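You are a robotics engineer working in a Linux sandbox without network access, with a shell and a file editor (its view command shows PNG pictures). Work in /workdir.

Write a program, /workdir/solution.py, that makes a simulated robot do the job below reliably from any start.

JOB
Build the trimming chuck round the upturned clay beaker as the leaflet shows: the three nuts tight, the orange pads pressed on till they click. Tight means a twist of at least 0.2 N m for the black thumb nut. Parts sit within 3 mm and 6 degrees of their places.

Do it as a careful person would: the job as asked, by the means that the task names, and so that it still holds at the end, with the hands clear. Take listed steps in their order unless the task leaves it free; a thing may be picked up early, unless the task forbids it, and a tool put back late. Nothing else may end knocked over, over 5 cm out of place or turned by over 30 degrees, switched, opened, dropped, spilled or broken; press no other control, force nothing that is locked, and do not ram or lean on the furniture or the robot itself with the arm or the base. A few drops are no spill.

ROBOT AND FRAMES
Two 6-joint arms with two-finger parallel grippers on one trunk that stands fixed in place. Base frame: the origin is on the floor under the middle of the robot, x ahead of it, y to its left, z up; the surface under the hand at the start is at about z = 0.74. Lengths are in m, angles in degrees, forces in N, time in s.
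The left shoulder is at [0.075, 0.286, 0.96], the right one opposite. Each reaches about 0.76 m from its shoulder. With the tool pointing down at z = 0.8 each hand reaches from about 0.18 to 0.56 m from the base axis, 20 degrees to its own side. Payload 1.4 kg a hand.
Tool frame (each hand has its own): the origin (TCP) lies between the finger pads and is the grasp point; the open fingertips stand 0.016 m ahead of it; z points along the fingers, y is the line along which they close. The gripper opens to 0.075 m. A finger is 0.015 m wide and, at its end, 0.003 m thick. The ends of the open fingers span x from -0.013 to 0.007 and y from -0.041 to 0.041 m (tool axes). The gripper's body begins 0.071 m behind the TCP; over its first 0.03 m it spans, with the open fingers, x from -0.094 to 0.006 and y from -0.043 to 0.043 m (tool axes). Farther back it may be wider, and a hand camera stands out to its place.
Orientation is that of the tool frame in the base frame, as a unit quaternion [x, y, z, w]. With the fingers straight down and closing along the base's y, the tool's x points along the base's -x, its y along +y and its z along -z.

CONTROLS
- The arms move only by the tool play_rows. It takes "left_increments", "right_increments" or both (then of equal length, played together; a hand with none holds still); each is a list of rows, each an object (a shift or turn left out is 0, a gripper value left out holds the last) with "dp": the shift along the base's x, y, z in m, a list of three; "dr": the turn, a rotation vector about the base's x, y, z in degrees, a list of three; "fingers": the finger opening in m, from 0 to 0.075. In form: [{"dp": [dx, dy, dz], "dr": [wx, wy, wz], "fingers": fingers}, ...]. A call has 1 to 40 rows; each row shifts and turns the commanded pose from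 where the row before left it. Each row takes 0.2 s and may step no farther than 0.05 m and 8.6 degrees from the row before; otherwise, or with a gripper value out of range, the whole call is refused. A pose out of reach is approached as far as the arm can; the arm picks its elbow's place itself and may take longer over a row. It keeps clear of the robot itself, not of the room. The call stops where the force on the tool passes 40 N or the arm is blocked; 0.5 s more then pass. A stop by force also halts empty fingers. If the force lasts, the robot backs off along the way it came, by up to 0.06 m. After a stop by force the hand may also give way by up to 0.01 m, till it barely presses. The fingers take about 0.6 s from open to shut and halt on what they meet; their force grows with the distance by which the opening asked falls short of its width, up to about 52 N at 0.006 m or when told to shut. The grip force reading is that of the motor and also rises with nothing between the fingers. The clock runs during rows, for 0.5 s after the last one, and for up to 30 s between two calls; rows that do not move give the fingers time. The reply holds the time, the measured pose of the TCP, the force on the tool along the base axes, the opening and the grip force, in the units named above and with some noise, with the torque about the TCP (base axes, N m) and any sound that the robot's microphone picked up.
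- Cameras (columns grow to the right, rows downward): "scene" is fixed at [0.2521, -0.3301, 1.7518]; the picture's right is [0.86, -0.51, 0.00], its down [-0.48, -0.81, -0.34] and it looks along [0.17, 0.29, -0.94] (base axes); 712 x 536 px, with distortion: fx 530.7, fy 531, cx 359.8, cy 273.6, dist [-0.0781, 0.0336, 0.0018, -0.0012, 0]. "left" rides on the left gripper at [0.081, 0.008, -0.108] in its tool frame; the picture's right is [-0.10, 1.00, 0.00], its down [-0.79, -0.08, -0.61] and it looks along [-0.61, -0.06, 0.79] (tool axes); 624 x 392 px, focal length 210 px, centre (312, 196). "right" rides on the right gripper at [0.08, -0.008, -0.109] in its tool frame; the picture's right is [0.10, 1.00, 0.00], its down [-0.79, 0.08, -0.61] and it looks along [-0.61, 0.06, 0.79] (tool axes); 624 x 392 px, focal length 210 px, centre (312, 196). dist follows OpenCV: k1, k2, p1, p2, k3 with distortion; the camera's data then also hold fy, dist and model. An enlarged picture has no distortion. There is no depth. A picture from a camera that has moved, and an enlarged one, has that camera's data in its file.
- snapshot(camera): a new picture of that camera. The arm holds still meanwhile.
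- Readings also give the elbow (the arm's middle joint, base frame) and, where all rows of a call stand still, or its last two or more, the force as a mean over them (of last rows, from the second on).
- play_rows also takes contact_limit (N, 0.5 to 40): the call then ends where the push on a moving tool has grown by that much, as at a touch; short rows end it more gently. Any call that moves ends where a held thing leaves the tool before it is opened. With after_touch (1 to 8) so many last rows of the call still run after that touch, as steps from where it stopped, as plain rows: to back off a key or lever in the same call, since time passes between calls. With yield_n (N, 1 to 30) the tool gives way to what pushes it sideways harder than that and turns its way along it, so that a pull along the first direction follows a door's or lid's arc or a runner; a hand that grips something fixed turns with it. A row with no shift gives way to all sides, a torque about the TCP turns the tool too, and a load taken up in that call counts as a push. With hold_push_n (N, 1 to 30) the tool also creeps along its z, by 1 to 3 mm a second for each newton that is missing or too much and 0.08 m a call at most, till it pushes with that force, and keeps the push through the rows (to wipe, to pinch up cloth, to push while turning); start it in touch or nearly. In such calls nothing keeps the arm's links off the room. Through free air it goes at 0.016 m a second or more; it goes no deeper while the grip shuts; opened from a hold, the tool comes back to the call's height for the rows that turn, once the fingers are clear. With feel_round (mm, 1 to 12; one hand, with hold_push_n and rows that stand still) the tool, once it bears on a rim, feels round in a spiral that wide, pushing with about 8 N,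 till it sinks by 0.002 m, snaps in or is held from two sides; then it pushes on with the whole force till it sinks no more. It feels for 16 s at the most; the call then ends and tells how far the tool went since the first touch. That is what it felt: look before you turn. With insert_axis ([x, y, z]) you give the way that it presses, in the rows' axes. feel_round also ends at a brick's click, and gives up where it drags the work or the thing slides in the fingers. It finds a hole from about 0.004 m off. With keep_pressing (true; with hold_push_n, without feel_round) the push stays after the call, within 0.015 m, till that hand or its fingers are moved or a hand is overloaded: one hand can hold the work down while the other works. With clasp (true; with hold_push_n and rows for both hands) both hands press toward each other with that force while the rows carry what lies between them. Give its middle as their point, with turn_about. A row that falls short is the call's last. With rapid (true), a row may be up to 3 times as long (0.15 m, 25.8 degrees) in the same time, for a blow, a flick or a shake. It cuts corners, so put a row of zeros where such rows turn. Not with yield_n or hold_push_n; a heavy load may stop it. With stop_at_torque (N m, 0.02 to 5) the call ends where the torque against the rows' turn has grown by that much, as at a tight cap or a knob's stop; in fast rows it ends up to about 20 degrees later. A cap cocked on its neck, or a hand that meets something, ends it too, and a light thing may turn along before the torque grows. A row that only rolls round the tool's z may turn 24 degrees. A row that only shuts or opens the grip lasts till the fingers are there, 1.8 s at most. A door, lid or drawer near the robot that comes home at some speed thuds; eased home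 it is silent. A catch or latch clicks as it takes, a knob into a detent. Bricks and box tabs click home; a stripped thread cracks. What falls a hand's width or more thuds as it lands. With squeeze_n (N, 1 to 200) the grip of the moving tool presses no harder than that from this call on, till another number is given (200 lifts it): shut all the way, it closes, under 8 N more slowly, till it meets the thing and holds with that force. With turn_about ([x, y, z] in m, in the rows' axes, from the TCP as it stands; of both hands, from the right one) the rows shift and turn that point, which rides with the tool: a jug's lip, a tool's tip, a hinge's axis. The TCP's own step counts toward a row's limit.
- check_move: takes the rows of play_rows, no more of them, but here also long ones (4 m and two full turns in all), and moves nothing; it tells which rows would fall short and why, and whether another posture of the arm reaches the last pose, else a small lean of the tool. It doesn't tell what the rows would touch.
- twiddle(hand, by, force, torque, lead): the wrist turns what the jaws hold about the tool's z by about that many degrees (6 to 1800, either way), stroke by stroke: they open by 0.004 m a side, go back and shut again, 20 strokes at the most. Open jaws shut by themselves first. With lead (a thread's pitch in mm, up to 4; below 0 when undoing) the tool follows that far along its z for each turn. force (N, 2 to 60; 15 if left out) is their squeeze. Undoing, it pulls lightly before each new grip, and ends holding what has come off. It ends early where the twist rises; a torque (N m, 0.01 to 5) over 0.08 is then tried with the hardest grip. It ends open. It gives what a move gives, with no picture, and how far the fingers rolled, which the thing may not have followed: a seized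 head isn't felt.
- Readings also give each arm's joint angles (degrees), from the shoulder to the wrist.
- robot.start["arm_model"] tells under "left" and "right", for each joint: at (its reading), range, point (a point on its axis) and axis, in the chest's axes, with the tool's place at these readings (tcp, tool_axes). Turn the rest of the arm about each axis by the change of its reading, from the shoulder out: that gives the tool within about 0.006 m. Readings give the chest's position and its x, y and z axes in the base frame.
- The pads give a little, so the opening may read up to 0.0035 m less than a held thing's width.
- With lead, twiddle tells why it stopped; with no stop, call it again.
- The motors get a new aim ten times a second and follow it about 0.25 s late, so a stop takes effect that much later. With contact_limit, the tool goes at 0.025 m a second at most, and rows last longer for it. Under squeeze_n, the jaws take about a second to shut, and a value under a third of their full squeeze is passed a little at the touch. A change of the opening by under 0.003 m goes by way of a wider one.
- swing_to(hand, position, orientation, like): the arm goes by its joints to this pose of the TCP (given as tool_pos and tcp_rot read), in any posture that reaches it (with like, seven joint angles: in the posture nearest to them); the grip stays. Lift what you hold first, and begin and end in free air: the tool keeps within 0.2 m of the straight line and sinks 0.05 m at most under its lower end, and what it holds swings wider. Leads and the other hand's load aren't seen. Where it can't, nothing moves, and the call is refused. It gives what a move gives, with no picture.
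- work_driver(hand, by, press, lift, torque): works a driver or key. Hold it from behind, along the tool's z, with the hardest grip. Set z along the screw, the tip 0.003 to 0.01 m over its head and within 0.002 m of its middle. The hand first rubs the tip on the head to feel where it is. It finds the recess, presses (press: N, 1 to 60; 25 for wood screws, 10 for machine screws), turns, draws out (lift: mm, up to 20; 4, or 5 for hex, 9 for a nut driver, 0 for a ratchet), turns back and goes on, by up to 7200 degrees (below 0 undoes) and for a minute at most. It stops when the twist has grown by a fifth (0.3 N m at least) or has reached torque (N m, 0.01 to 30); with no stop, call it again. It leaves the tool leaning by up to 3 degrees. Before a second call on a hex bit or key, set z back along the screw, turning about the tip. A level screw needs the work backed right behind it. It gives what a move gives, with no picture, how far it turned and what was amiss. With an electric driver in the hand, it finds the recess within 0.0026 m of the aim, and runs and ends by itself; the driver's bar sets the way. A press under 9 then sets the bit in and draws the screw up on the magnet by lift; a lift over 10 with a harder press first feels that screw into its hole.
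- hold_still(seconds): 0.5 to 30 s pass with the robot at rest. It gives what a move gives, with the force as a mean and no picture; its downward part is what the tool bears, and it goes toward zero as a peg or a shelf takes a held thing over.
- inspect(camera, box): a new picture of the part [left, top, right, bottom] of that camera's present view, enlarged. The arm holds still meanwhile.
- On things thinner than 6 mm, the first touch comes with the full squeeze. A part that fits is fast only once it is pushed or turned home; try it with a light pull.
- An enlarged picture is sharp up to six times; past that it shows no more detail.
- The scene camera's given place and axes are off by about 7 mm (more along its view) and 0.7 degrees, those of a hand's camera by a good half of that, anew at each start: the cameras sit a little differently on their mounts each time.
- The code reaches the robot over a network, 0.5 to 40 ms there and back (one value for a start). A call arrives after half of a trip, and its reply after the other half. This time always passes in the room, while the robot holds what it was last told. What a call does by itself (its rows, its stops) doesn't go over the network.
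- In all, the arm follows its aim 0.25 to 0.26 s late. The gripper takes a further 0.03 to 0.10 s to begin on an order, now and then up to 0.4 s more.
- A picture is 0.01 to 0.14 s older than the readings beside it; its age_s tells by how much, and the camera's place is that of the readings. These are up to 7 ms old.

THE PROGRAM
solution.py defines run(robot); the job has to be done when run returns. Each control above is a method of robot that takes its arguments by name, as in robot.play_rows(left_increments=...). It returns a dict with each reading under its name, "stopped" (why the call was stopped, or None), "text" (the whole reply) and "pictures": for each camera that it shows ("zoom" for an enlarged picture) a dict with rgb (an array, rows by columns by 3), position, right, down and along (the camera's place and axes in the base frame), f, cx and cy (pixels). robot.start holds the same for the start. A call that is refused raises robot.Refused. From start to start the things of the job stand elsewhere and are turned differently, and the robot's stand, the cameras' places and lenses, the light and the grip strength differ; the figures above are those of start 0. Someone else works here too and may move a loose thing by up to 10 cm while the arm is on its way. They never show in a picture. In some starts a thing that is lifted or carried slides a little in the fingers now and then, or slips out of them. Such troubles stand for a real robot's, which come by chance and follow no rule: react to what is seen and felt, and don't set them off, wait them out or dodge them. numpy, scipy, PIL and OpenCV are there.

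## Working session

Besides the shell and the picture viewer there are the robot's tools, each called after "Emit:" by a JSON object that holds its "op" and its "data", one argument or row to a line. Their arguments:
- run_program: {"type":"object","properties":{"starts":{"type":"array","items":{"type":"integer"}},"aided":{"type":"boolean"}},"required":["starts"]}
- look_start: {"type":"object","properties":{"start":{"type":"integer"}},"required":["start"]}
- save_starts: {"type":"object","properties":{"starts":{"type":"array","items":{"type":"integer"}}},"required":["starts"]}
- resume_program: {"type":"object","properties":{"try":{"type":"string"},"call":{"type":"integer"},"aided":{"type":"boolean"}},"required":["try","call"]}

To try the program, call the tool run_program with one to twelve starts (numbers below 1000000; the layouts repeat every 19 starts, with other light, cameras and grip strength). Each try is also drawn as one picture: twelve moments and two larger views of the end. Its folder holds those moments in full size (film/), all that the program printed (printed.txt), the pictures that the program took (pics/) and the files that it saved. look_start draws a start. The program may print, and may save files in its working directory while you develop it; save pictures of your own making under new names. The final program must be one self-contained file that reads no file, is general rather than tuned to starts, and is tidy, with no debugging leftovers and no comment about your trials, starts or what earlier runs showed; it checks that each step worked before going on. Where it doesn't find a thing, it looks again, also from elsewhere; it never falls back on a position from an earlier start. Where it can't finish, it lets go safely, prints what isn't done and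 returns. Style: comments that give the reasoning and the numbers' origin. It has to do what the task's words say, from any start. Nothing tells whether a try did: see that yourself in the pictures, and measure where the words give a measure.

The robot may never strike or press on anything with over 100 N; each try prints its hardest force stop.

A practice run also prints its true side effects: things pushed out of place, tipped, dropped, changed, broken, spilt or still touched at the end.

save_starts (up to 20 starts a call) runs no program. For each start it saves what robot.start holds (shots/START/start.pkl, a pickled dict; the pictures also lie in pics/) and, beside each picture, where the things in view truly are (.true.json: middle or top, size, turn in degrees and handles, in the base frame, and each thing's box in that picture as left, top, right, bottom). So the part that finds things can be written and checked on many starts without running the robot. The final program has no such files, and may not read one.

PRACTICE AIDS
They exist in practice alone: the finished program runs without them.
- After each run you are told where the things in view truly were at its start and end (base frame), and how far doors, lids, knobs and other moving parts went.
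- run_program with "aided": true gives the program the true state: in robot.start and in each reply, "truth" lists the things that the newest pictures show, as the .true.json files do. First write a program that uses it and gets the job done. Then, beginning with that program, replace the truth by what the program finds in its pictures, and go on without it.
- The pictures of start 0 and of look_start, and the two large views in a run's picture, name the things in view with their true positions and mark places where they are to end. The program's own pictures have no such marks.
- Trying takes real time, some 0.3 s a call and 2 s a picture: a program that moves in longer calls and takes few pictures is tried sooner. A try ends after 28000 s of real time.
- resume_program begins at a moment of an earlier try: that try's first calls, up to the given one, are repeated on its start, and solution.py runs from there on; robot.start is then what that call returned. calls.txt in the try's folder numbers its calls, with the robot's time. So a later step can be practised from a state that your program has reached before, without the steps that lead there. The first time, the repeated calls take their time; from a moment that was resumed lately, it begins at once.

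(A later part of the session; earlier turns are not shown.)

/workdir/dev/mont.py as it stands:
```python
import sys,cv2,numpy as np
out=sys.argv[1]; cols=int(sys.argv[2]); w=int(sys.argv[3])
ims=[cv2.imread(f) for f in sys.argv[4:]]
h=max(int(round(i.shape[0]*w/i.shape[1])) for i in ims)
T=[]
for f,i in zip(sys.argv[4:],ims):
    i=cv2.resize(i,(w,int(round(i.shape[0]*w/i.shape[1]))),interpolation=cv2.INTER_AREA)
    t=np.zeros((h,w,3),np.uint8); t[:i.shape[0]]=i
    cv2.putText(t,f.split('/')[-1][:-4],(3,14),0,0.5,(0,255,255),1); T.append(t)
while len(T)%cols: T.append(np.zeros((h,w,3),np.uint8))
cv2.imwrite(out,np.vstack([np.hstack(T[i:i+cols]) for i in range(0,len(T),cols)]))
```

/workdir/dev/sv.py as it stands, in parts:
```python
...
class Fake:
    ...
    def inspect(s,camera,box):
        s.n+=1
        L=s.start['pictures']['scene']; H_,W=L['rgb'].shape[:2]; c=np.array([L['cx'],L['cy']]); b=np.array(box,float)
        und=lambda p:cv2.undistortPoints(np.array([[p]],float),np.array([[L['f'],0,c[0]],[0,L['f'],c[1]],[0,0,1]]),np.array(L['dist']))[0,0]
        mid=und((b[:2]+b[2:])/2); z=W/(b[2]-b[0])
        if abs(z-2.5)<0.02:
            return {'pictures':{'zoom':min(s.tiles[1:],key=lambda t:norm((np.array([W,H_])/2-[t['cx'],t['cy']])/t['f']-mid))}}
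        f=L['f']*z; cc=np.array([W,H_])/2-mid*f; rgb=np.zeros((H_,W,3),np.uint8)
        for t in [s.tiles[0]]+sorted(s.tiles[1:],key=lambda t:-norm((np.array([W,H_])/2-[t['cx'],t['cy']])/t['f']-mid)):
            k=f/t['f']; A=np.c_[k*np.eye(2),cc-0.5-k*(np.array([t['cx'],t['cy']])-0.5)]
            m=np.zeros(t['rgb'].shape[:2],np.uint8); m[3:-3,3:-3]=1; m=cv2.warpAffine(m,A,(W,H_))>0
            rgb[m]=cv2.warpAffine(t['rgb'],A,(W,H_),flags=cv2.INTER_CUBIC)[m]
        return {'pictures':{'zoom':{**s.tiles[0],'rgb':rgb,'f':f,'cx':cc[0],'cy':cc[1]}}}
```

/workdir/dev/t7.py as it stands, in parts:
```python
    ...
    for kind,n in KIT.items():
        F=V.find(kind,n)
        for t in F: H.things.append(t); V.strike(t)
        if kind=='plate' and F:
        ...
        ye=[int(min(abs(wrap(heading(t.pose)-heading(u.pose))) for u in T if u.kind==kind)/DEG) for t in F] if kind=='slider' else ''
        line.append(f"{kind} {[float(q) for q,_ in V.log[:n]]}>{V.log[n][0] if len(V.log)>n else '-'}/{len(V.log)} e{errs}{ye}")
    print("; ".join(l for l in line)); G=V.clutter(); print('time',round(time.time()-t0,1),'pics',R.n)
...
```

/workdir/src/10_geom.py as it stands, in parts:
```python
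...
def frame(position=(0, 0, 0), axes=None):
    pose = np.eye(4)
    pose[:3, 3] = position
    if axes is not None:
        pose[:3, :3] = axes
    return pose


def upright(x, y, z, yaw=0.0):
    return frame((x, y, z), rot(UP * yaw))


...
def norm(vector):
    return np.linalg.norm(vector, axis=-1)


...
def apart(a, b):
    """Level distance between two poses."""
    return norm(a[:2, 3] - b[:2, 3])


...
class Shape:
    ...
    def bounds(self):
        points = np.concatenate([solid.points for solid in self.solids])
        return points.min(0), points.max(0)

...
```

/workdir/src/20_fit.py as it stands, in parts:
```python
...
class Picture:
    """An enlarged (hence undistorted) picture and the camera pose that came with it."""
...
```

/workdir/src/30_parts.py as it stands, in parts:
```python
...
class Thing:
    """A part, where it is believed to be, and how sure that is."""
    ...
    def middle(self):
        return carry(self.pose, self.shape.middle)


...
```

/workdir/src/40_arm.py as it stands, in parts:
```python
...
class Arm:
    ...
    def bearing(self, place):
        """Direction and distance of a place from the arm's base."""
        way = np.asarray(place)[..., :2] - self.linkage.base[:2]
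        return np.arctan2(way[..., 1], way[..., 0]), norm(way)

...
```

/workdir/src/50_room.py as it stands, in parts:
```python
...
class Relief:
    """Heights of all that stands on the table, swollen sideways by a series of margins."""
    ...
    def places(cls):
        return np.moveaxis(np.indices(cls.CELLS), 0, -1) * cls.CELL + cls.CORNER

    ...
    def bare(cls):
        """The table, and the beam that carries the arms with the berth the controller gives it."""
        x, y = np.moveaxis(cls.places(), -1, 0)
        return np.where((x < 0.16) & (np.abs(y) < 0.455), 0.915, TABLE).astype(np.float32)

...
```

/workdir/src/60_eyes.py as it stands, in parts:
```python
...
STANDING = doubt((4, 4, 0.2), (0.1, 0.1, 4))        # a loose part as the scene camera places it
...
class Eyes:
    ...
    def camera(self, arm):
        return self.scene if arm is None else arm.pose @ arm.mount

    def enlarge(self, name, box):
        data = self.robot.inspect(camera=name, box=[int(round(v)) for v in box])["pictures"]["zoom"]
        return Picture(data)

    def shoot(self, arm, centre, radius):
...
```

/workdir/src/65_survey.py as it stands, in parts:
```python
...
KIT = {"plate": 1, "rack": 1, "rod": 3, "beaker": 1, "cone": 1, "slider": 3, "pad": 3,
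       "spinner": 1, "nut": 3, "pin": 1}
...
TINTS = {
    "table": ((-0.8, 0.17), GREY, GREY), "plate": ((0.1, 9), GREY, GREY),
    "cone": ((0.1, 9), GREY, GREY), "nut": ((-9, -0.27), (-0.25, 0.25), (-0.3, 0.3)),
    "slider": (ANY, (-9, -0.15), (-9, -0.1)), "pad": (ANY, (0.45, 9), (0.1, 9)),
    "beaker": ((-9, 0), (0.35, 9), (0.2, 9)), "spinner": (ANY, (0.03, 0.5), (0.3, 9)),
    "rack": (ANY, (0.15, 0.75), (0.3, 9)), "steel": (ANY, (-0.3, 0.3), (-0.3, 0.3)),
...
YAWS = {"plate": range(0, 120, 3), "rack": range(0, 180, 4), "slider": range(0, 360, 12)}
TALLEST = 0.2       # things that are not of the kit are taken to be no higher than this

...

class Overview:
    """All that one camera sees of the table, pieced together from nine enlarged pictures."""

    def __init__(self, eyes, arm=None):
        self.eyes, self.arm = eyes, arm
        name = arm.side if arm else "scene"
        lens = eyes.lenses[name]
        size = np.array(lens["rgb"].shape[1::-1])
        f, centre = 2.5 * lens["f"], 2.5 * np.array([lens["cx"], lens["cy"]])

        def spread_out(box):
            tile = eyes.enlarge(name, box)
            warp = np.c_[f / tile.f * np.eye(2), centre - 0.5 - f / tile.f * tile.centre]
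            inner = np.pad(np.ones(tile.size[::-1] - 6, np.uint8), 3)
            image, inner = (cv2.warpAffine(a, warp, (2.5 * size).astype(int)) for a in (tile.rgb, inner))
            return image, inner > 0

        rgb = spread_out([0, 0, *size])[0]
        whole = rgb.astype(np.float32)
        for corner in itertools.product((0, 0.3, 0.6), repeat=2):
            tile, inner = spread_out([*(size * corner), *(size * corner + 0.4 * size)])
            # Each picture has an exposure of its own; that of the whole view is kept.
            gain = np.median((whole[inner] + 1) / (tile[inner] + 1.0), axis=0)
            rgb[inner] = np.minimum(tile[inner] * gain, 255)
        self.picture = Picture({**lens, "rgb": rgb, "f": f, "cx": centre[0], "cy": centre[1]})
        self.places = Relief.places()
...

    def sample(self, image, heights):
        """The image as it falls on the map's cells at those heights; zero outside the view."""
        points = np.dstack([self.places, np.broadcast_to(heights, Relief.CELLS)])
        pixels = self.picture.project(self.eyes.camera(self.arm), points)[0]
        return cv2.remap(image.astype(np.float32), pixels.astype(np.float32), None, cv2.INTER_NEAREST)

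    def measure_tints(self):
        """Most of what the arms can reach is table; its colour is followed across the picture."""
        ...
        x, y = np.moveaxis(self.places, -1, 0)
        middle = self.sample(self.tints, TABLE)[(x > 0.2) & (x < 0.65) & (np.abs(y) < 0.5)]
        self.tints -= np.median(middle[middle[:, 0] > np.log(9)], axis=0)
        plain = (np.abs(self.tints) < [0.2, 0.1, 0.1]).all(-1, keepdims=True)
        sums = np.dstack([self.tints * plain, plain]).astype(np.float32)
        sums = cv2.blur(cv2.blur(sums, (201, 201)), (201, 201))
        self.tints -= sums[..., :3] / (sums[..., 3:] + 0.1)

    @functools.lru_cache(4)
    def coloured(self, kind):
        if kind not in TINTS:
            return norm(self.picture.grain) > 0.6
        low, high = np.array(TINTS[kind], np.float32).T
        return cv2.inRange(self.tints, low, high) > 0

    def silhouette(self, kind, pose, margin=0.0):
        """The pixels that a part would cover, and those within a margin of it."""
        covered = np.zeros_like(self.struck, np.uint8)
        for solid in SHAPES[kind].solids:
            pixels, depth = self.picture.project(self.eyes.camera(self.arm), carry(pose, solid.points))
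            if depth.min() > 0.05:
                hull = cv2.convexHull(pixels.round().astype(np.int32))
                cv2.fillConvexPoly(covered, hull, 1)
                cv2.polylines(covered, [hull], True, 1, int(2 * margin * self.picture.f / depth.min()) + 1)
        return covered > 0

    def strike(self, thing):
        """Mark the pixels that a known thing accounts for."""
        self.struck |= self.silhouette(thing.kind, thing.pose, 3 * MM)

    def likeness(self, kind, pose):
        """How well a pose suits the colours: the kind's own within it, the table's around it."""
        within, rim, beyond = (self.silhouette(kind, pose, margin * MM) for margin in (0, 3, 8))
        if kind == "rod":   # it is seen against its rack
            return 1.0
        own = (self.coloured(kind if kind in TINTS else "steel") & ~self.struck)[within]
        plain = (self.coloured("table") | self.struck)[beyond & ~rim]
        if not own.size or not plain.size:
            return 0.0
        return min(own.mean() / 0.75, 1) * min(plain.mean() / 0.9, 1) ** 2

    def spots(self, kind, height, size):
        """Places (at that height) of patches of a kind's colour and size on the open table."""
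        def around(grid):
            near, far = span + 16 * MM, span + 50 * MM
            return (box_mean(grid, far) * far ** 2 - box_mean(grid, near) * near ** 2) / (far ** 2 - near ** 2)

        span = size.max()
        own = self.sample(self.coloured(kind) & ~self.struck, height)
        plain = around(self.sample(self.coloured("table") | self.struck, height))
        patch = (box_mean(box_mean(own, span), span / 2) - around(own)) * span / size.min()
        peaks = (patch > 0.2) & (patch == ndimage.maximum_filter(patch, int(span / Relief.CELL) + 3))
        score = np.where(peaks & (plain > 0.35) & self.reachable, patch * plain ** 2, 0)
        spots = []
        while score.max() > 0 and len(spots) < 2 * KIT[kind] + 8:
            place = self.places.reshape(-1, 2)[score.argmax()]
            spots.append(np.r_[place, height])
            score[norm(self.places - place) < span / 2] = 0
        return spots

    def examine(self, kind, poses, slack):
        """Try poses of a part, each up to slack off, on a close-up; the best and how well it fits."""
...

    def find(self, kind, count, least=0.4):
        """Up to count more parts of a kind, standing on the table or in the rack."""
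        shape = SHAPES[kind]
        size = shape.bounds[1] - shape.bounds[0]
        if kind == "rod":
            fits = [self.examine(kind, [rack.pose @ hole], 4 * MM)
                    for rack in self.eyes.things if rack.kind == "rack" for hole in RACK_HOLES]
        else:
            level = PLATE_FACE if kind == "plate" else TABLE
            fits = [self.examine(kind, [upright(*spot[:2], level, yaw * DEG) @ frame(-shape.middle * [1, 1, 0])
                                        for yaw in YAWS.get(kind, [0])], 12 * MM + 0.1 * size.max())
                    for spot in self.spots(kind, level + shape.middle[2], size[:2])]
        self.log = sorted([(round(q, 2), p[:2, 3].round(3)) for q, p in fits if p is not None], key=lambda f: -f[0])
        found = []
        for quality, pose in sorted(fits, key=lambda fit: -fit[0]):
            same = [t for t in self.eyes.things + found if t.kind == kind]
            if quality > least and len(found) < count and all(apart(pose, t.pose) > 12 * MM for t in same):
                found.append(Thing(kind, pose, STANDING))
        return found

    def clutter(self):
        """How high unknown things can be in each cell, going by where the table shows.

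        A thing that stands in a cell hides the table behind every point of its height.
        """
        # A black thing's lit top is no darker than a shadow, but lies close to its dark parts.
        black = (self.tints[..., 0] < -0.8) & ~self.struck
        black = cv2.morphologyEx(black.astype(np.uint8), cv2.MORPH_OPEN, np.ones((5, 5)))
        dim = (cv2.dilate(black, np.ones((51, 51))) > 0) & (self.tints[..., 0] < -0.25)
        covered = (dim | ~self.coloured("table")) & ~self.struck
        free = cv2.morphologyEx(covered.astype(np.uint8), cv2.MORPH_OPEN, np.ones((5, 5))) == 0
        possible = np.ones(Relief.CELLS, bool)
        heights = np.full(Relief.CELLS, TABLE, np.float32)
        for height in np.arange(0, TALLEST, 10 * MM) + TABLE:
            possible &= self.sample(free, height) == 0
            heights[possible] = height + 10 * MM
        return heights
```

View /workdir/tmp/b.png

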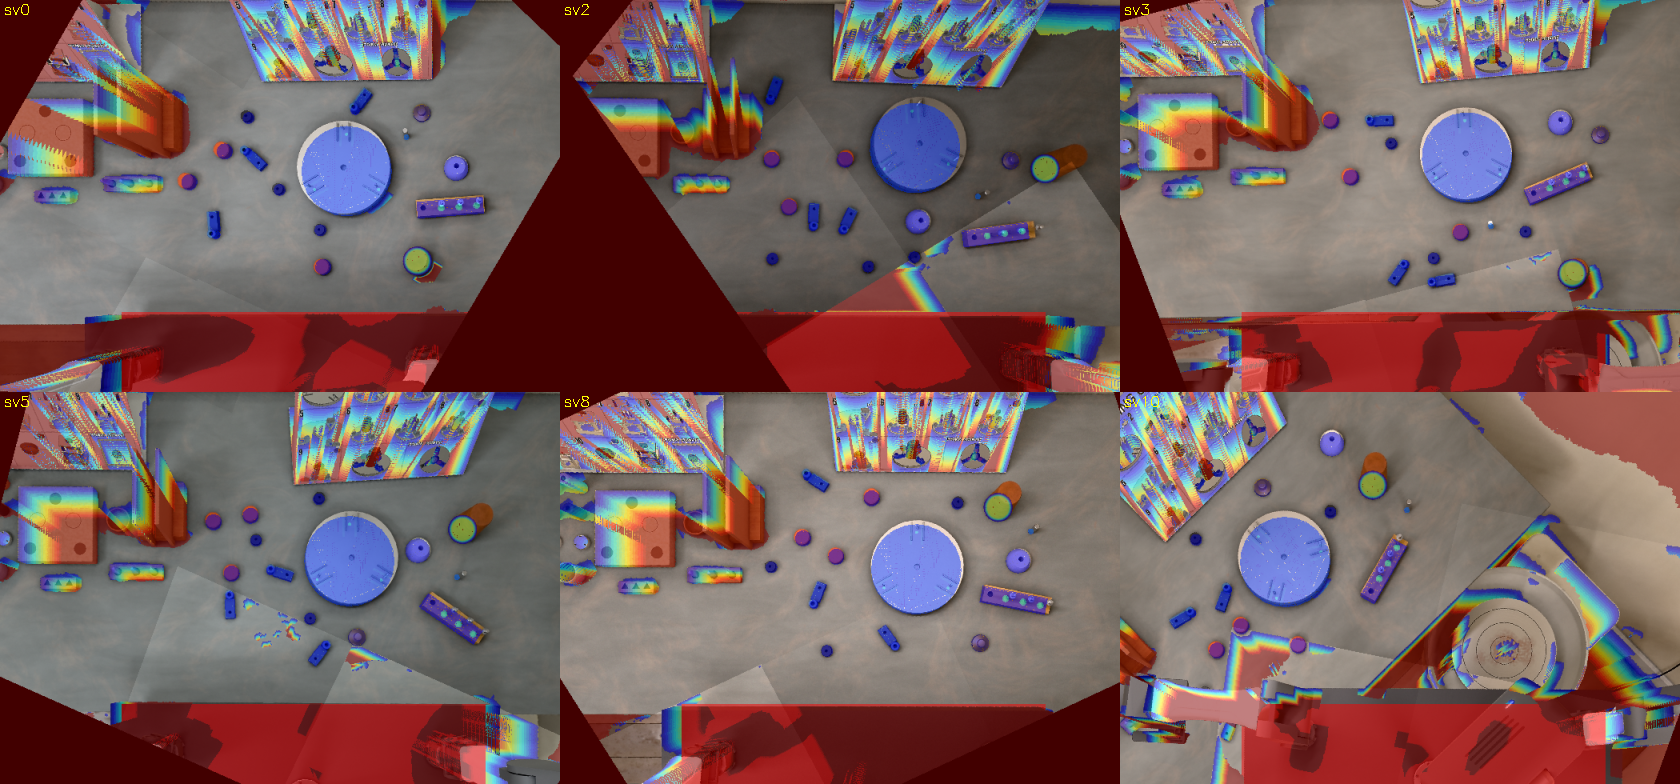

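```bash
cd /workdir && python - <<'EOF'
p='src/65_survey.py'; s=open(p).read()
a=s.index("class Overview:"); b=s.index("    def sample(")
s=s[:a]+'''class Overview:
    """All that one camera (a hand's, or else the scene's) sees of the table."""

    def __init__(self, eyes, arm=None):
        self.eyes, self.arm = eyes, arm
        self.name = arm.side if arm else "scene"
        self.size = np.array(eyes.lenses[self.name]["rgb"].shape[1::-1])
        # Doubled, a pixel is about a millimetre of table for either kind of camera.
        self.picture = eyes.enlarge(self.name, [0, 0, *self.size], scale=2)
        self.places = Relief.places()
        self.reachable = np.min([a.bearing(self.places)[1] for a in eyes.arms], 0) < 0.85
        self.reachable &= Relief.bare() < TABLE + MM
        self.struck = np.zeros(self.picture.size[::-1], bool)
        self.measure_tints()
        for thing in eyes.things:
            self.strike(thing)

'''+s[b:]
a=s.index("    @functools.lru_cache(4)"); b=s.index("    def silhouette(")
s=s[:a]+'''    def coloured(self, kind):
        low, high = np.array(TINTS[kind], np.float32).T
        return cv2.inRange(self.tints, low, high) > 0

    @functools.cached_property
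    def edgy(self):
        """Where nine enlarged pictures show sharp edges: all that gives thin steel away."""
        edgy = np.zeros_like(self.struck)
        for corner in itertools.product((0, 0.3, 0.6), repeat=2):
            tile = self.eyes.enlarge(self.name, [*self.size * corner, *self.size * np.add(corner, 0.4)])
            scale = self.picture.f / tile.f
            warp = np.c_[scale * np.eye(2), self.picture.centre - scale * tile.centre]
            edges = np.pad(norm(tile.grain)[8:-8, 8:-8], 8)
            edgy |= cv2.warpAffine(edges, warp, self.picture.size) > 0.6
        return edgy

'''+s[b:]
s=s.replace("own = self.sample(self.coloured(kind) & ~self.struck, height)","own = self.sample((self.coloured(kind) if kind in TINTS else self.edgy) & ~self.struck, height)")
s=s.replace("self.silhouette(thing.kind, thing.pose, 3 * MM)","self.silhouette(thing.kind, thing.pose, 4 * MM)").replace("for margin in (0, 3, 8))","for margin in (0, 4, 9))")
a=s.index("    def find("); b=s.index("    def clutter(")
s=s[:a]+'''    def trials(self, kind):
        """Close-up fits of a kind at each place where one may stand, the likeliest first."""
        shape = SHAPES[kind]
        size = shape.bounds[1] - shape.bounds[0]
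        if kind == "rod":
            for rack in [thing for thing in self.eyes.things if thing.kind == "rack"]:
                yield from [self.examine(kind, [rack.pose @ hole], 4 * MM) for hole in RACK_HOLES]
            return
        level = PLATE_FACE if kind == "plate" else TABLE
        for spot in self.spots(kind, level + shape.middle[2], size[:2]):
            poses = [upright(*spot[:2], level, yaw * DEG) @ frame(-shape.middle * [1, 1, 0])
                     for yaw in YAWS.get(kind, [0])]
            yield self.examine(kind, poses, 12 * MM + 0.1 * size.max())

    def find(self, kind, least):
        """Add to the known things what is missing of a kind and fits at least that well."""
        known = [thing for thing in self.eyes.things if thing.kind == kind]
        missing, fits = KIT[kind] - len(known), []
        for quality, pose in self.trials(kind) if missing else ():
            if quality > least and all(apart(pose, thing.pose) > 12 * MM for thing in known):
                fits.append((quality, pose))
            if kind != "rod" and sum(quality > SURE for quality, _ in fits) == missing:
                break
        self.log = sorted([(round(q, 2), p[:2, 3].round(3)) for q, p in fits if p is not None], key=lambda f: -f[0])
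        for _, pose in sorted(fits, key=lambda fit: -fit[0]):
            if len(known) < KIT[kind] and all(apart(pose, thing.pose) > 12 * MM for thing in known):
                known.append(Thing(kind, pose, STANDING))
                self.eyes.things.append(known[-1])
                self.strike(known[-1])

'''+s[b:]
s=s.replace('''        free = cv2.morphologyEx(covered.astype(np.uint8), cv2.MORPH_OPEN, np.ones((5, 5))) == 0
''','''        covered = cv2.morphologyEx(covered.astype(np.uint8), cv2.MORPH_OPEN, np.ones((5, 5)))
        # Small grey islands are drawings on a leaflet rather than table.
        _, patches, stats, _ = cv2.connectedComponentsWithStats(1 - covered)
        free = (covered == 0) & (stats[patches, cv2.CC_STAT_AREA] > 150 ** 2)
''')
s=s.replace("TALLEST = 0.2 ","SURE = 0.65         # a fit this good is taken without looking further\nTALLEST = 0.2 ")
open(p,'w').write(s)
p='src/60_eyes.py'; s=open(p).read()
s=s.replace('''    def enlarge(self, name, box):
        data = self.robot.inspect(camera=name, box=[int(round(v)) for v in box])["pictures"]["zoom"]
        return Picture(data)
''','''    def enlarge(self, name, box, scale=1):
        data = self.robot.inspect(camera=name, box=[int(round(v)) for v in box])["pictures"]["zoom"]
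        rgb = cv2.resize(data["rgb"], None, fx=scale, fy=scale)
        return Picture({**data, "rgb": rgb, **{key: data[key] * scale for key in ("f", "cx", "cy")}})
''')
open(p,'w').write(s)
p='dev/sv.py'; s=open(p).read()
s=s.replace("        if abs(z-2.5)<0.02:","        if z==1: return {'pictures':{'zoom':s.tiles[0]}}\n        if abs(z-2.5)<0.02:")
open(p,'w').write(s)
p='dev/t7.py'; s=open(p).read()
s=s.replace('''        F=V.find(kind,n)
        for t in F: H.things.append(t); V.strike(t)''','''        V.find(kind,0.1); F=[t for t in H.things if t.kind==kind]''')
s=s.replace('''line.append(f"{kind} {[float(q) for q,_ in V.log[:n]]}>{V.log[n][0] if len(V.log)>n else '-'}/{len(V.log)} e{errs}{ye}")''','''line.append(f"{kind} {V.log[len(F)-1][0] if F else None}>{V.log[n][0] if len(V.log)>n else '-'}"+(f'e{errs}' if len(F)<n or sorted(errs)[-1-(kind=='pad')]>7 else ''))''')
open(p,'w').write(s)
EOF
cd dev && (python t7.py 0 1 2 3 4 5 > ../tmp/o1 2>&1 & python t7.py 6 7 8 9 10 11 > ../tmp/o2 2>&1; wait; cat ../tmp/o1 ../tmp/o2 | grep -v "plate off\|== " | sed 's/0\././g' | paste - - ); python mont.py ../tmp/b.png 3 480 ../tmp/sv{0,2,3,5,8,10}.png
```

```text
plate .71>-; rack .91>-; rod .88>.61e[7, 8, 9]; beaker .79>-e[8]; cone .92>-; slider .8>.14e[11, 7, 4]; pad .79>-e[6, 9, 114]; spinner .84>-; nut .81>-; pin .86>-	time 4.9 pics 32
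plate .74>-; rack .95>-; rod .95>.62; beaker .96>-; cone .88>-; slider .76>-; pad .84>-; spinner .88>-; nut .83>-; pin .85>-	time 4.9 pics 32
plate .74>-; rack .91>-; rod .65>-; beaker .8>-; cone .96>-; slider .69>-; pad .76>-; spinner .82>-; nut .73>-; pin .75>.17	time 5.1 pics 36
plate .83>-; rack .95>-; rod .82>-; beaker .65>-; cone .91>-; slider .54>-; pad .9>-; spinner .91>-; nut .84>-; pin .73>-	time 5.0 pics 36
plate .91>-; rack .93>-; rod .79>-; beaker .85>-; cone .94>-; slider .74>-; pad .87>-; spinner .84>-; nut .85>-; pin .72>-	time 4.7 pics 34
plate .76>-; rack .9>-; rod .72>-; beaker .83>-; cone .99>-; slider .67>-; pad .85>-; spinner .85>-; nut .8>-; pin .88>.26	time 5.2 pics 38
plate .76>-; rack .91>-; rod .69>-; beaker .87>-; cone .93>-; slider .67>-; pad .82>-; spinner .78>-; nut .74>-; pin .92>-	time 5.4 pics 32
plate .95>-; rack .82>-; rod .71>-; beaker .88>-; cone .86>-; slider .52>-; pad .75>-; spinner .83>-; nut .73>-; pin .5>.3	time 5.8 pics 41
plate .89>-; rack .94>-; rod .81>.13; beaker .87>-; cone .93>-; slider .83>-; pad .95>-; spinner .83>-; nut .82>-; pin .88>.14	time 4.9 pics 34
plate .69>-; rack .95>-; rod .8>-; beaker .89>-; cone .9>-; slider .77>-; pad .82>-; spinner .94>-; nut .82>-; pin .84>.16	time 5.1 pics 36
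plate .8>-; rack .93>-; rod .72>.1; beaker .88>-; cone .86>-; slider .2>-e[2, 1, 69]; pad .9>-; spinner .85>-; nut .29>-e[2, 2, 132]; pin .82>.28	time 5.6 pics 43
plate .68>-; rack .93>-; rod .83>-; beaker .66>-; cone .96>-; slider .74>-; pad .82>-; spinner .87>-; nut .82>-; pin .68>-	time 5.0 pics 36
```

View /workdir/tmp/b.png

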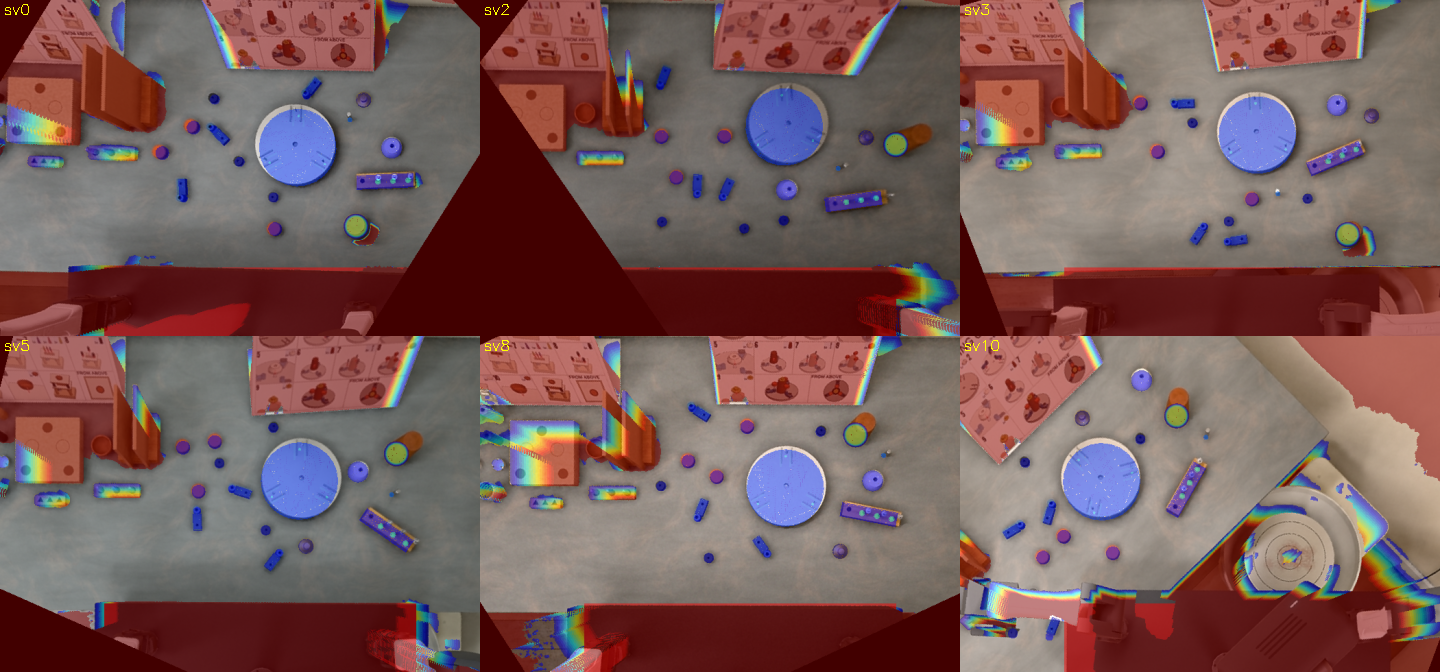

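```bash
cd /workdir && cat runs/012_start0/solution.py; grep -v look runs/012_start0/printed.txt | cut -c1-170 | sed 's/  */ /g' | tail -32
```

```text
import sys; sys.path.insert(0,'/workdir/dev')
from h import *
def run(robot):
    H=load(robot,'c'); L,R=H.arms; plate=H.things[0]; arm,obs,nut,goal,az2,lo,hi,h=H.exp
    key=goal[:3,3]+0.012*UP; lo+=6*DEG; hi-=6*DEG; total=0; h=2.8*MM
    for k in range(16):
        arm.set_fingers(0.036)
        H.look([nut,plate],(arm,key,0.025),(obs,key,0.025)); print('  h',round(gap(nut.pose,goal)[2]*1000,2),h)
        now=np.arctan2(-arm.pose[0,1],arm.pose[1,1])
        arm.follow([H.holding(arm,raised(goal,h),a) for a in np.linspace(now,hi,int((hi-now)/(8*DEG))+2)[1:]])
        t=arm.set_fingers(0.0); rep(arm,'shut',t)
        n=int((hi-lo)/(8*DEG))+1
        way=[H.holding(arm,raised(goal,h-(hi-a)/(2*np.pi)*MM),a) for a in np.linspace(hi,lo,n+1)[1:]]
        ok,t=arm.play([arm.as_read(p) for p in way+way[-1:]],stop_at_torque=0.25); total+=hi-lo; h-=(hi-lo)/2/np.pi*MM; rep(arm,f'stroke {k} total {total/DEG:.0f}',t)
        if not ok: break
    arm.set_fingers(0.036)
    H.look([nut,plate],(arm,key,0.025),(obs,key,0.025)); h=gap(nut.pose,goal)[2]; print('  h',h)
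    now=np.arctan2(-arm.pose[0,1],arm.pose[1,1]); hi-=15*DEG
    arm.follow([H.holding(arm,raised(goal,h),a) for a in np.linspace(now,hi,int(abs(hi-now)/(8*DEG))+2)[1:]])
    t=arm.set_fingers(0.0); rep(arm,'shut',t)
    H.exp=(arm,obs,nut,goal,az2,lo,hi,h); save(H,'d')
    for k in range(1,22):
        ok,t=arm.play([arm.as_read(H.holding(arm,raised(goal,h),hi-k*2.5*DEG))]*3); rep(arm,f'deg {k*2.5}',t)
        if k%3==0: print('   nut',[t['yaw'] for t in H.robot.truth or [] if 'nut' in t['name'] and t['centre'][2]>0.78])
    arm.set_fingers(0.036)
[225] stroke 8 total 792 lag [0. 0. 0. 0. 0. 0.] F [-0.1 0.1 -0.2] T [ 0. 0.06 -0.14] w 0.025 ['stopped in row 3 (right hand): the torque grew by the amount asked; th
 h 0.0008421428082382443
[230] shut lag [ 0.6 -0.37 -0.67 -0.47 -0.03 0.5 ] F [-4. -1. 0.2] T [-0.14 -0.11 0.04] w 0.025 []
SAVED d at call 230
[231] deg 2.5 lag [ 0.19 0.06 -0.47 -0.44 -0.34 2.33] F [-4.7 -2. 0.4] T [-0.1 -0.03 0.25] w 0.025 []
[232] deg 5.0 lag [ 0.29 0.38 -0.74 -0.49 -0.27 2.85] F [-4.4 -1.3 -0.2] T [-0.07 -0.14 0.31] w 0.025 []
[233] deg 7.5 lag [ 0.3 -0.01 -0.62 -0.29 -0.43 2.76] F [-0.7 0. 0.3] T [-0.13 -0.07 0.3 ] w 0.025 []
 nut [31.0]
[234] deg 10.0 lag [ 0.29 0.19 -0.61 -0.45 -0.28 3.13] F [4.7 0.2 0.6] T [-0.06 0.06 0.35] w 0.025 []
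[235] deg 12.5 lag [ 0.17 0.89 -0.61 -0.43 -0.27 3.03] F [-3.9 -1. -0.3] T [ 0.04 -0.09 0.38] w 0.025 []
[236] deg 15.0 lag [ 0.15 0.98 -0.71 -0.44 -0.2 3.44] F [-5.2 -1. 0.1] T [ 0. -0.1 0.43] w 0.025 []
 nut [24.0]
[237] deg 17.5 lag [ 0.11 0.76 -0.62 -0.37 -0.61 3.62] F [ 4.4 -0.3 0.5] T [-0.02 -0.03 0.4 ] w 0.025 []
[238] deg 20.0 lag [-0.24 1.23 -0.42 -0.51 -0.44 3.53] F [-3.6 -2.2 0.4] T [0.14 0.08 0.49] w 0.025 []
[239] deg 22.5 lag [-0.2 1.1 -0.34 -0.61 -0.3 3.84] F [-0.2 -2. -0.8] T [0.12 0.08 0.5 ] w 0.025 []
 nut [17.0]
[240] deg 25.0 lag [-0.17 0.97 -0.46 -0.55 -0.39 4.19] F [ 5.1 -0.2 2.2] T [ 0.03 -0.01 0.5 ] w 0.0251 []
[241] deg 27.5 lag [-0.16 0.62 -0.28 -0.65 -0.51 4.26] F [-0.3 -1.5 0.1] T [0.24 0.01 0.65] w 0.0251 []
[242] deg 30.0 lag [-0.16 0.77 -0.4 -0.65 -0.6 4.36] F [ 2.9 -1. 1.3] T [ 0.06 -0.03 0.62] w 0.0251 []
 nut [10.0]
[243] deg 32.5 lag [-0.18 0.72 -0.32 -0.66 -0.59 4.46] F [-3.4 -1.3 1.1] T [-0.05 0.12 0.63] w 0.0251 []
[244] deg 35.0 lag [ 0.09 0.07 -0.34 -0.75 -0.49 4.8 ] F [-3.9 -2.7 1. ] T [ 0.11 -0.07 0.69] w 0.0251 []
[245] deg 37.5 lag [ 0.24 0.01 -0.47 -0.89 -0.26 4.88] F [-3.7 -3.2 -0.3] T [ 0.09 -0.03 0.73] w 0.0251 []
 nut [4.0]
[246] deg 40.0 lag [ 0.28 0.15 -0.49 -0.97 -0.08 5.23] F [-4.3 -3.2 -0.3] T [ 0.17 -0.06 0.79] w 0.0251 []
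[247] deg 42.5 lag [-0. -0.11 -0.42 -1.07 -0.23 5.33] F [ 4.3 -0.7 0.4] T [-0.07 0.03 0.77] w 0.0252 []
[248] deg 45.0 lag [ 0. -0.17 -0.44 -1.33 -0.26 5.51] F [4.4 0.5 1.4] T [ 0. -0.02 0.78] w 0.0252 []
 nut [-2.0]
[249] deg 47.5 lag [-0.21 0.37 -0.37 -1.47 -0.1 5.26] F [-2.8 -3.3 -0.3] T [-0.05 0.01 0.85] w 0.0253 []
[250] deg 50.0 lag [ 0.26 -0.1 -0.39 -1.62 -0.03 5.47] F [-3.7 -2.9 0.7] T [-0.07 0.01 0.75] w 0.0254 []
[251] deg 52.5 lag [ 0.42 -0.16 -0.32 -1.39 0.02 5.19] F [-3.5 -3.3 -0.5] T [-0.09 0.01 0.77] w 0.0254 []
 nut [-4.0]
```

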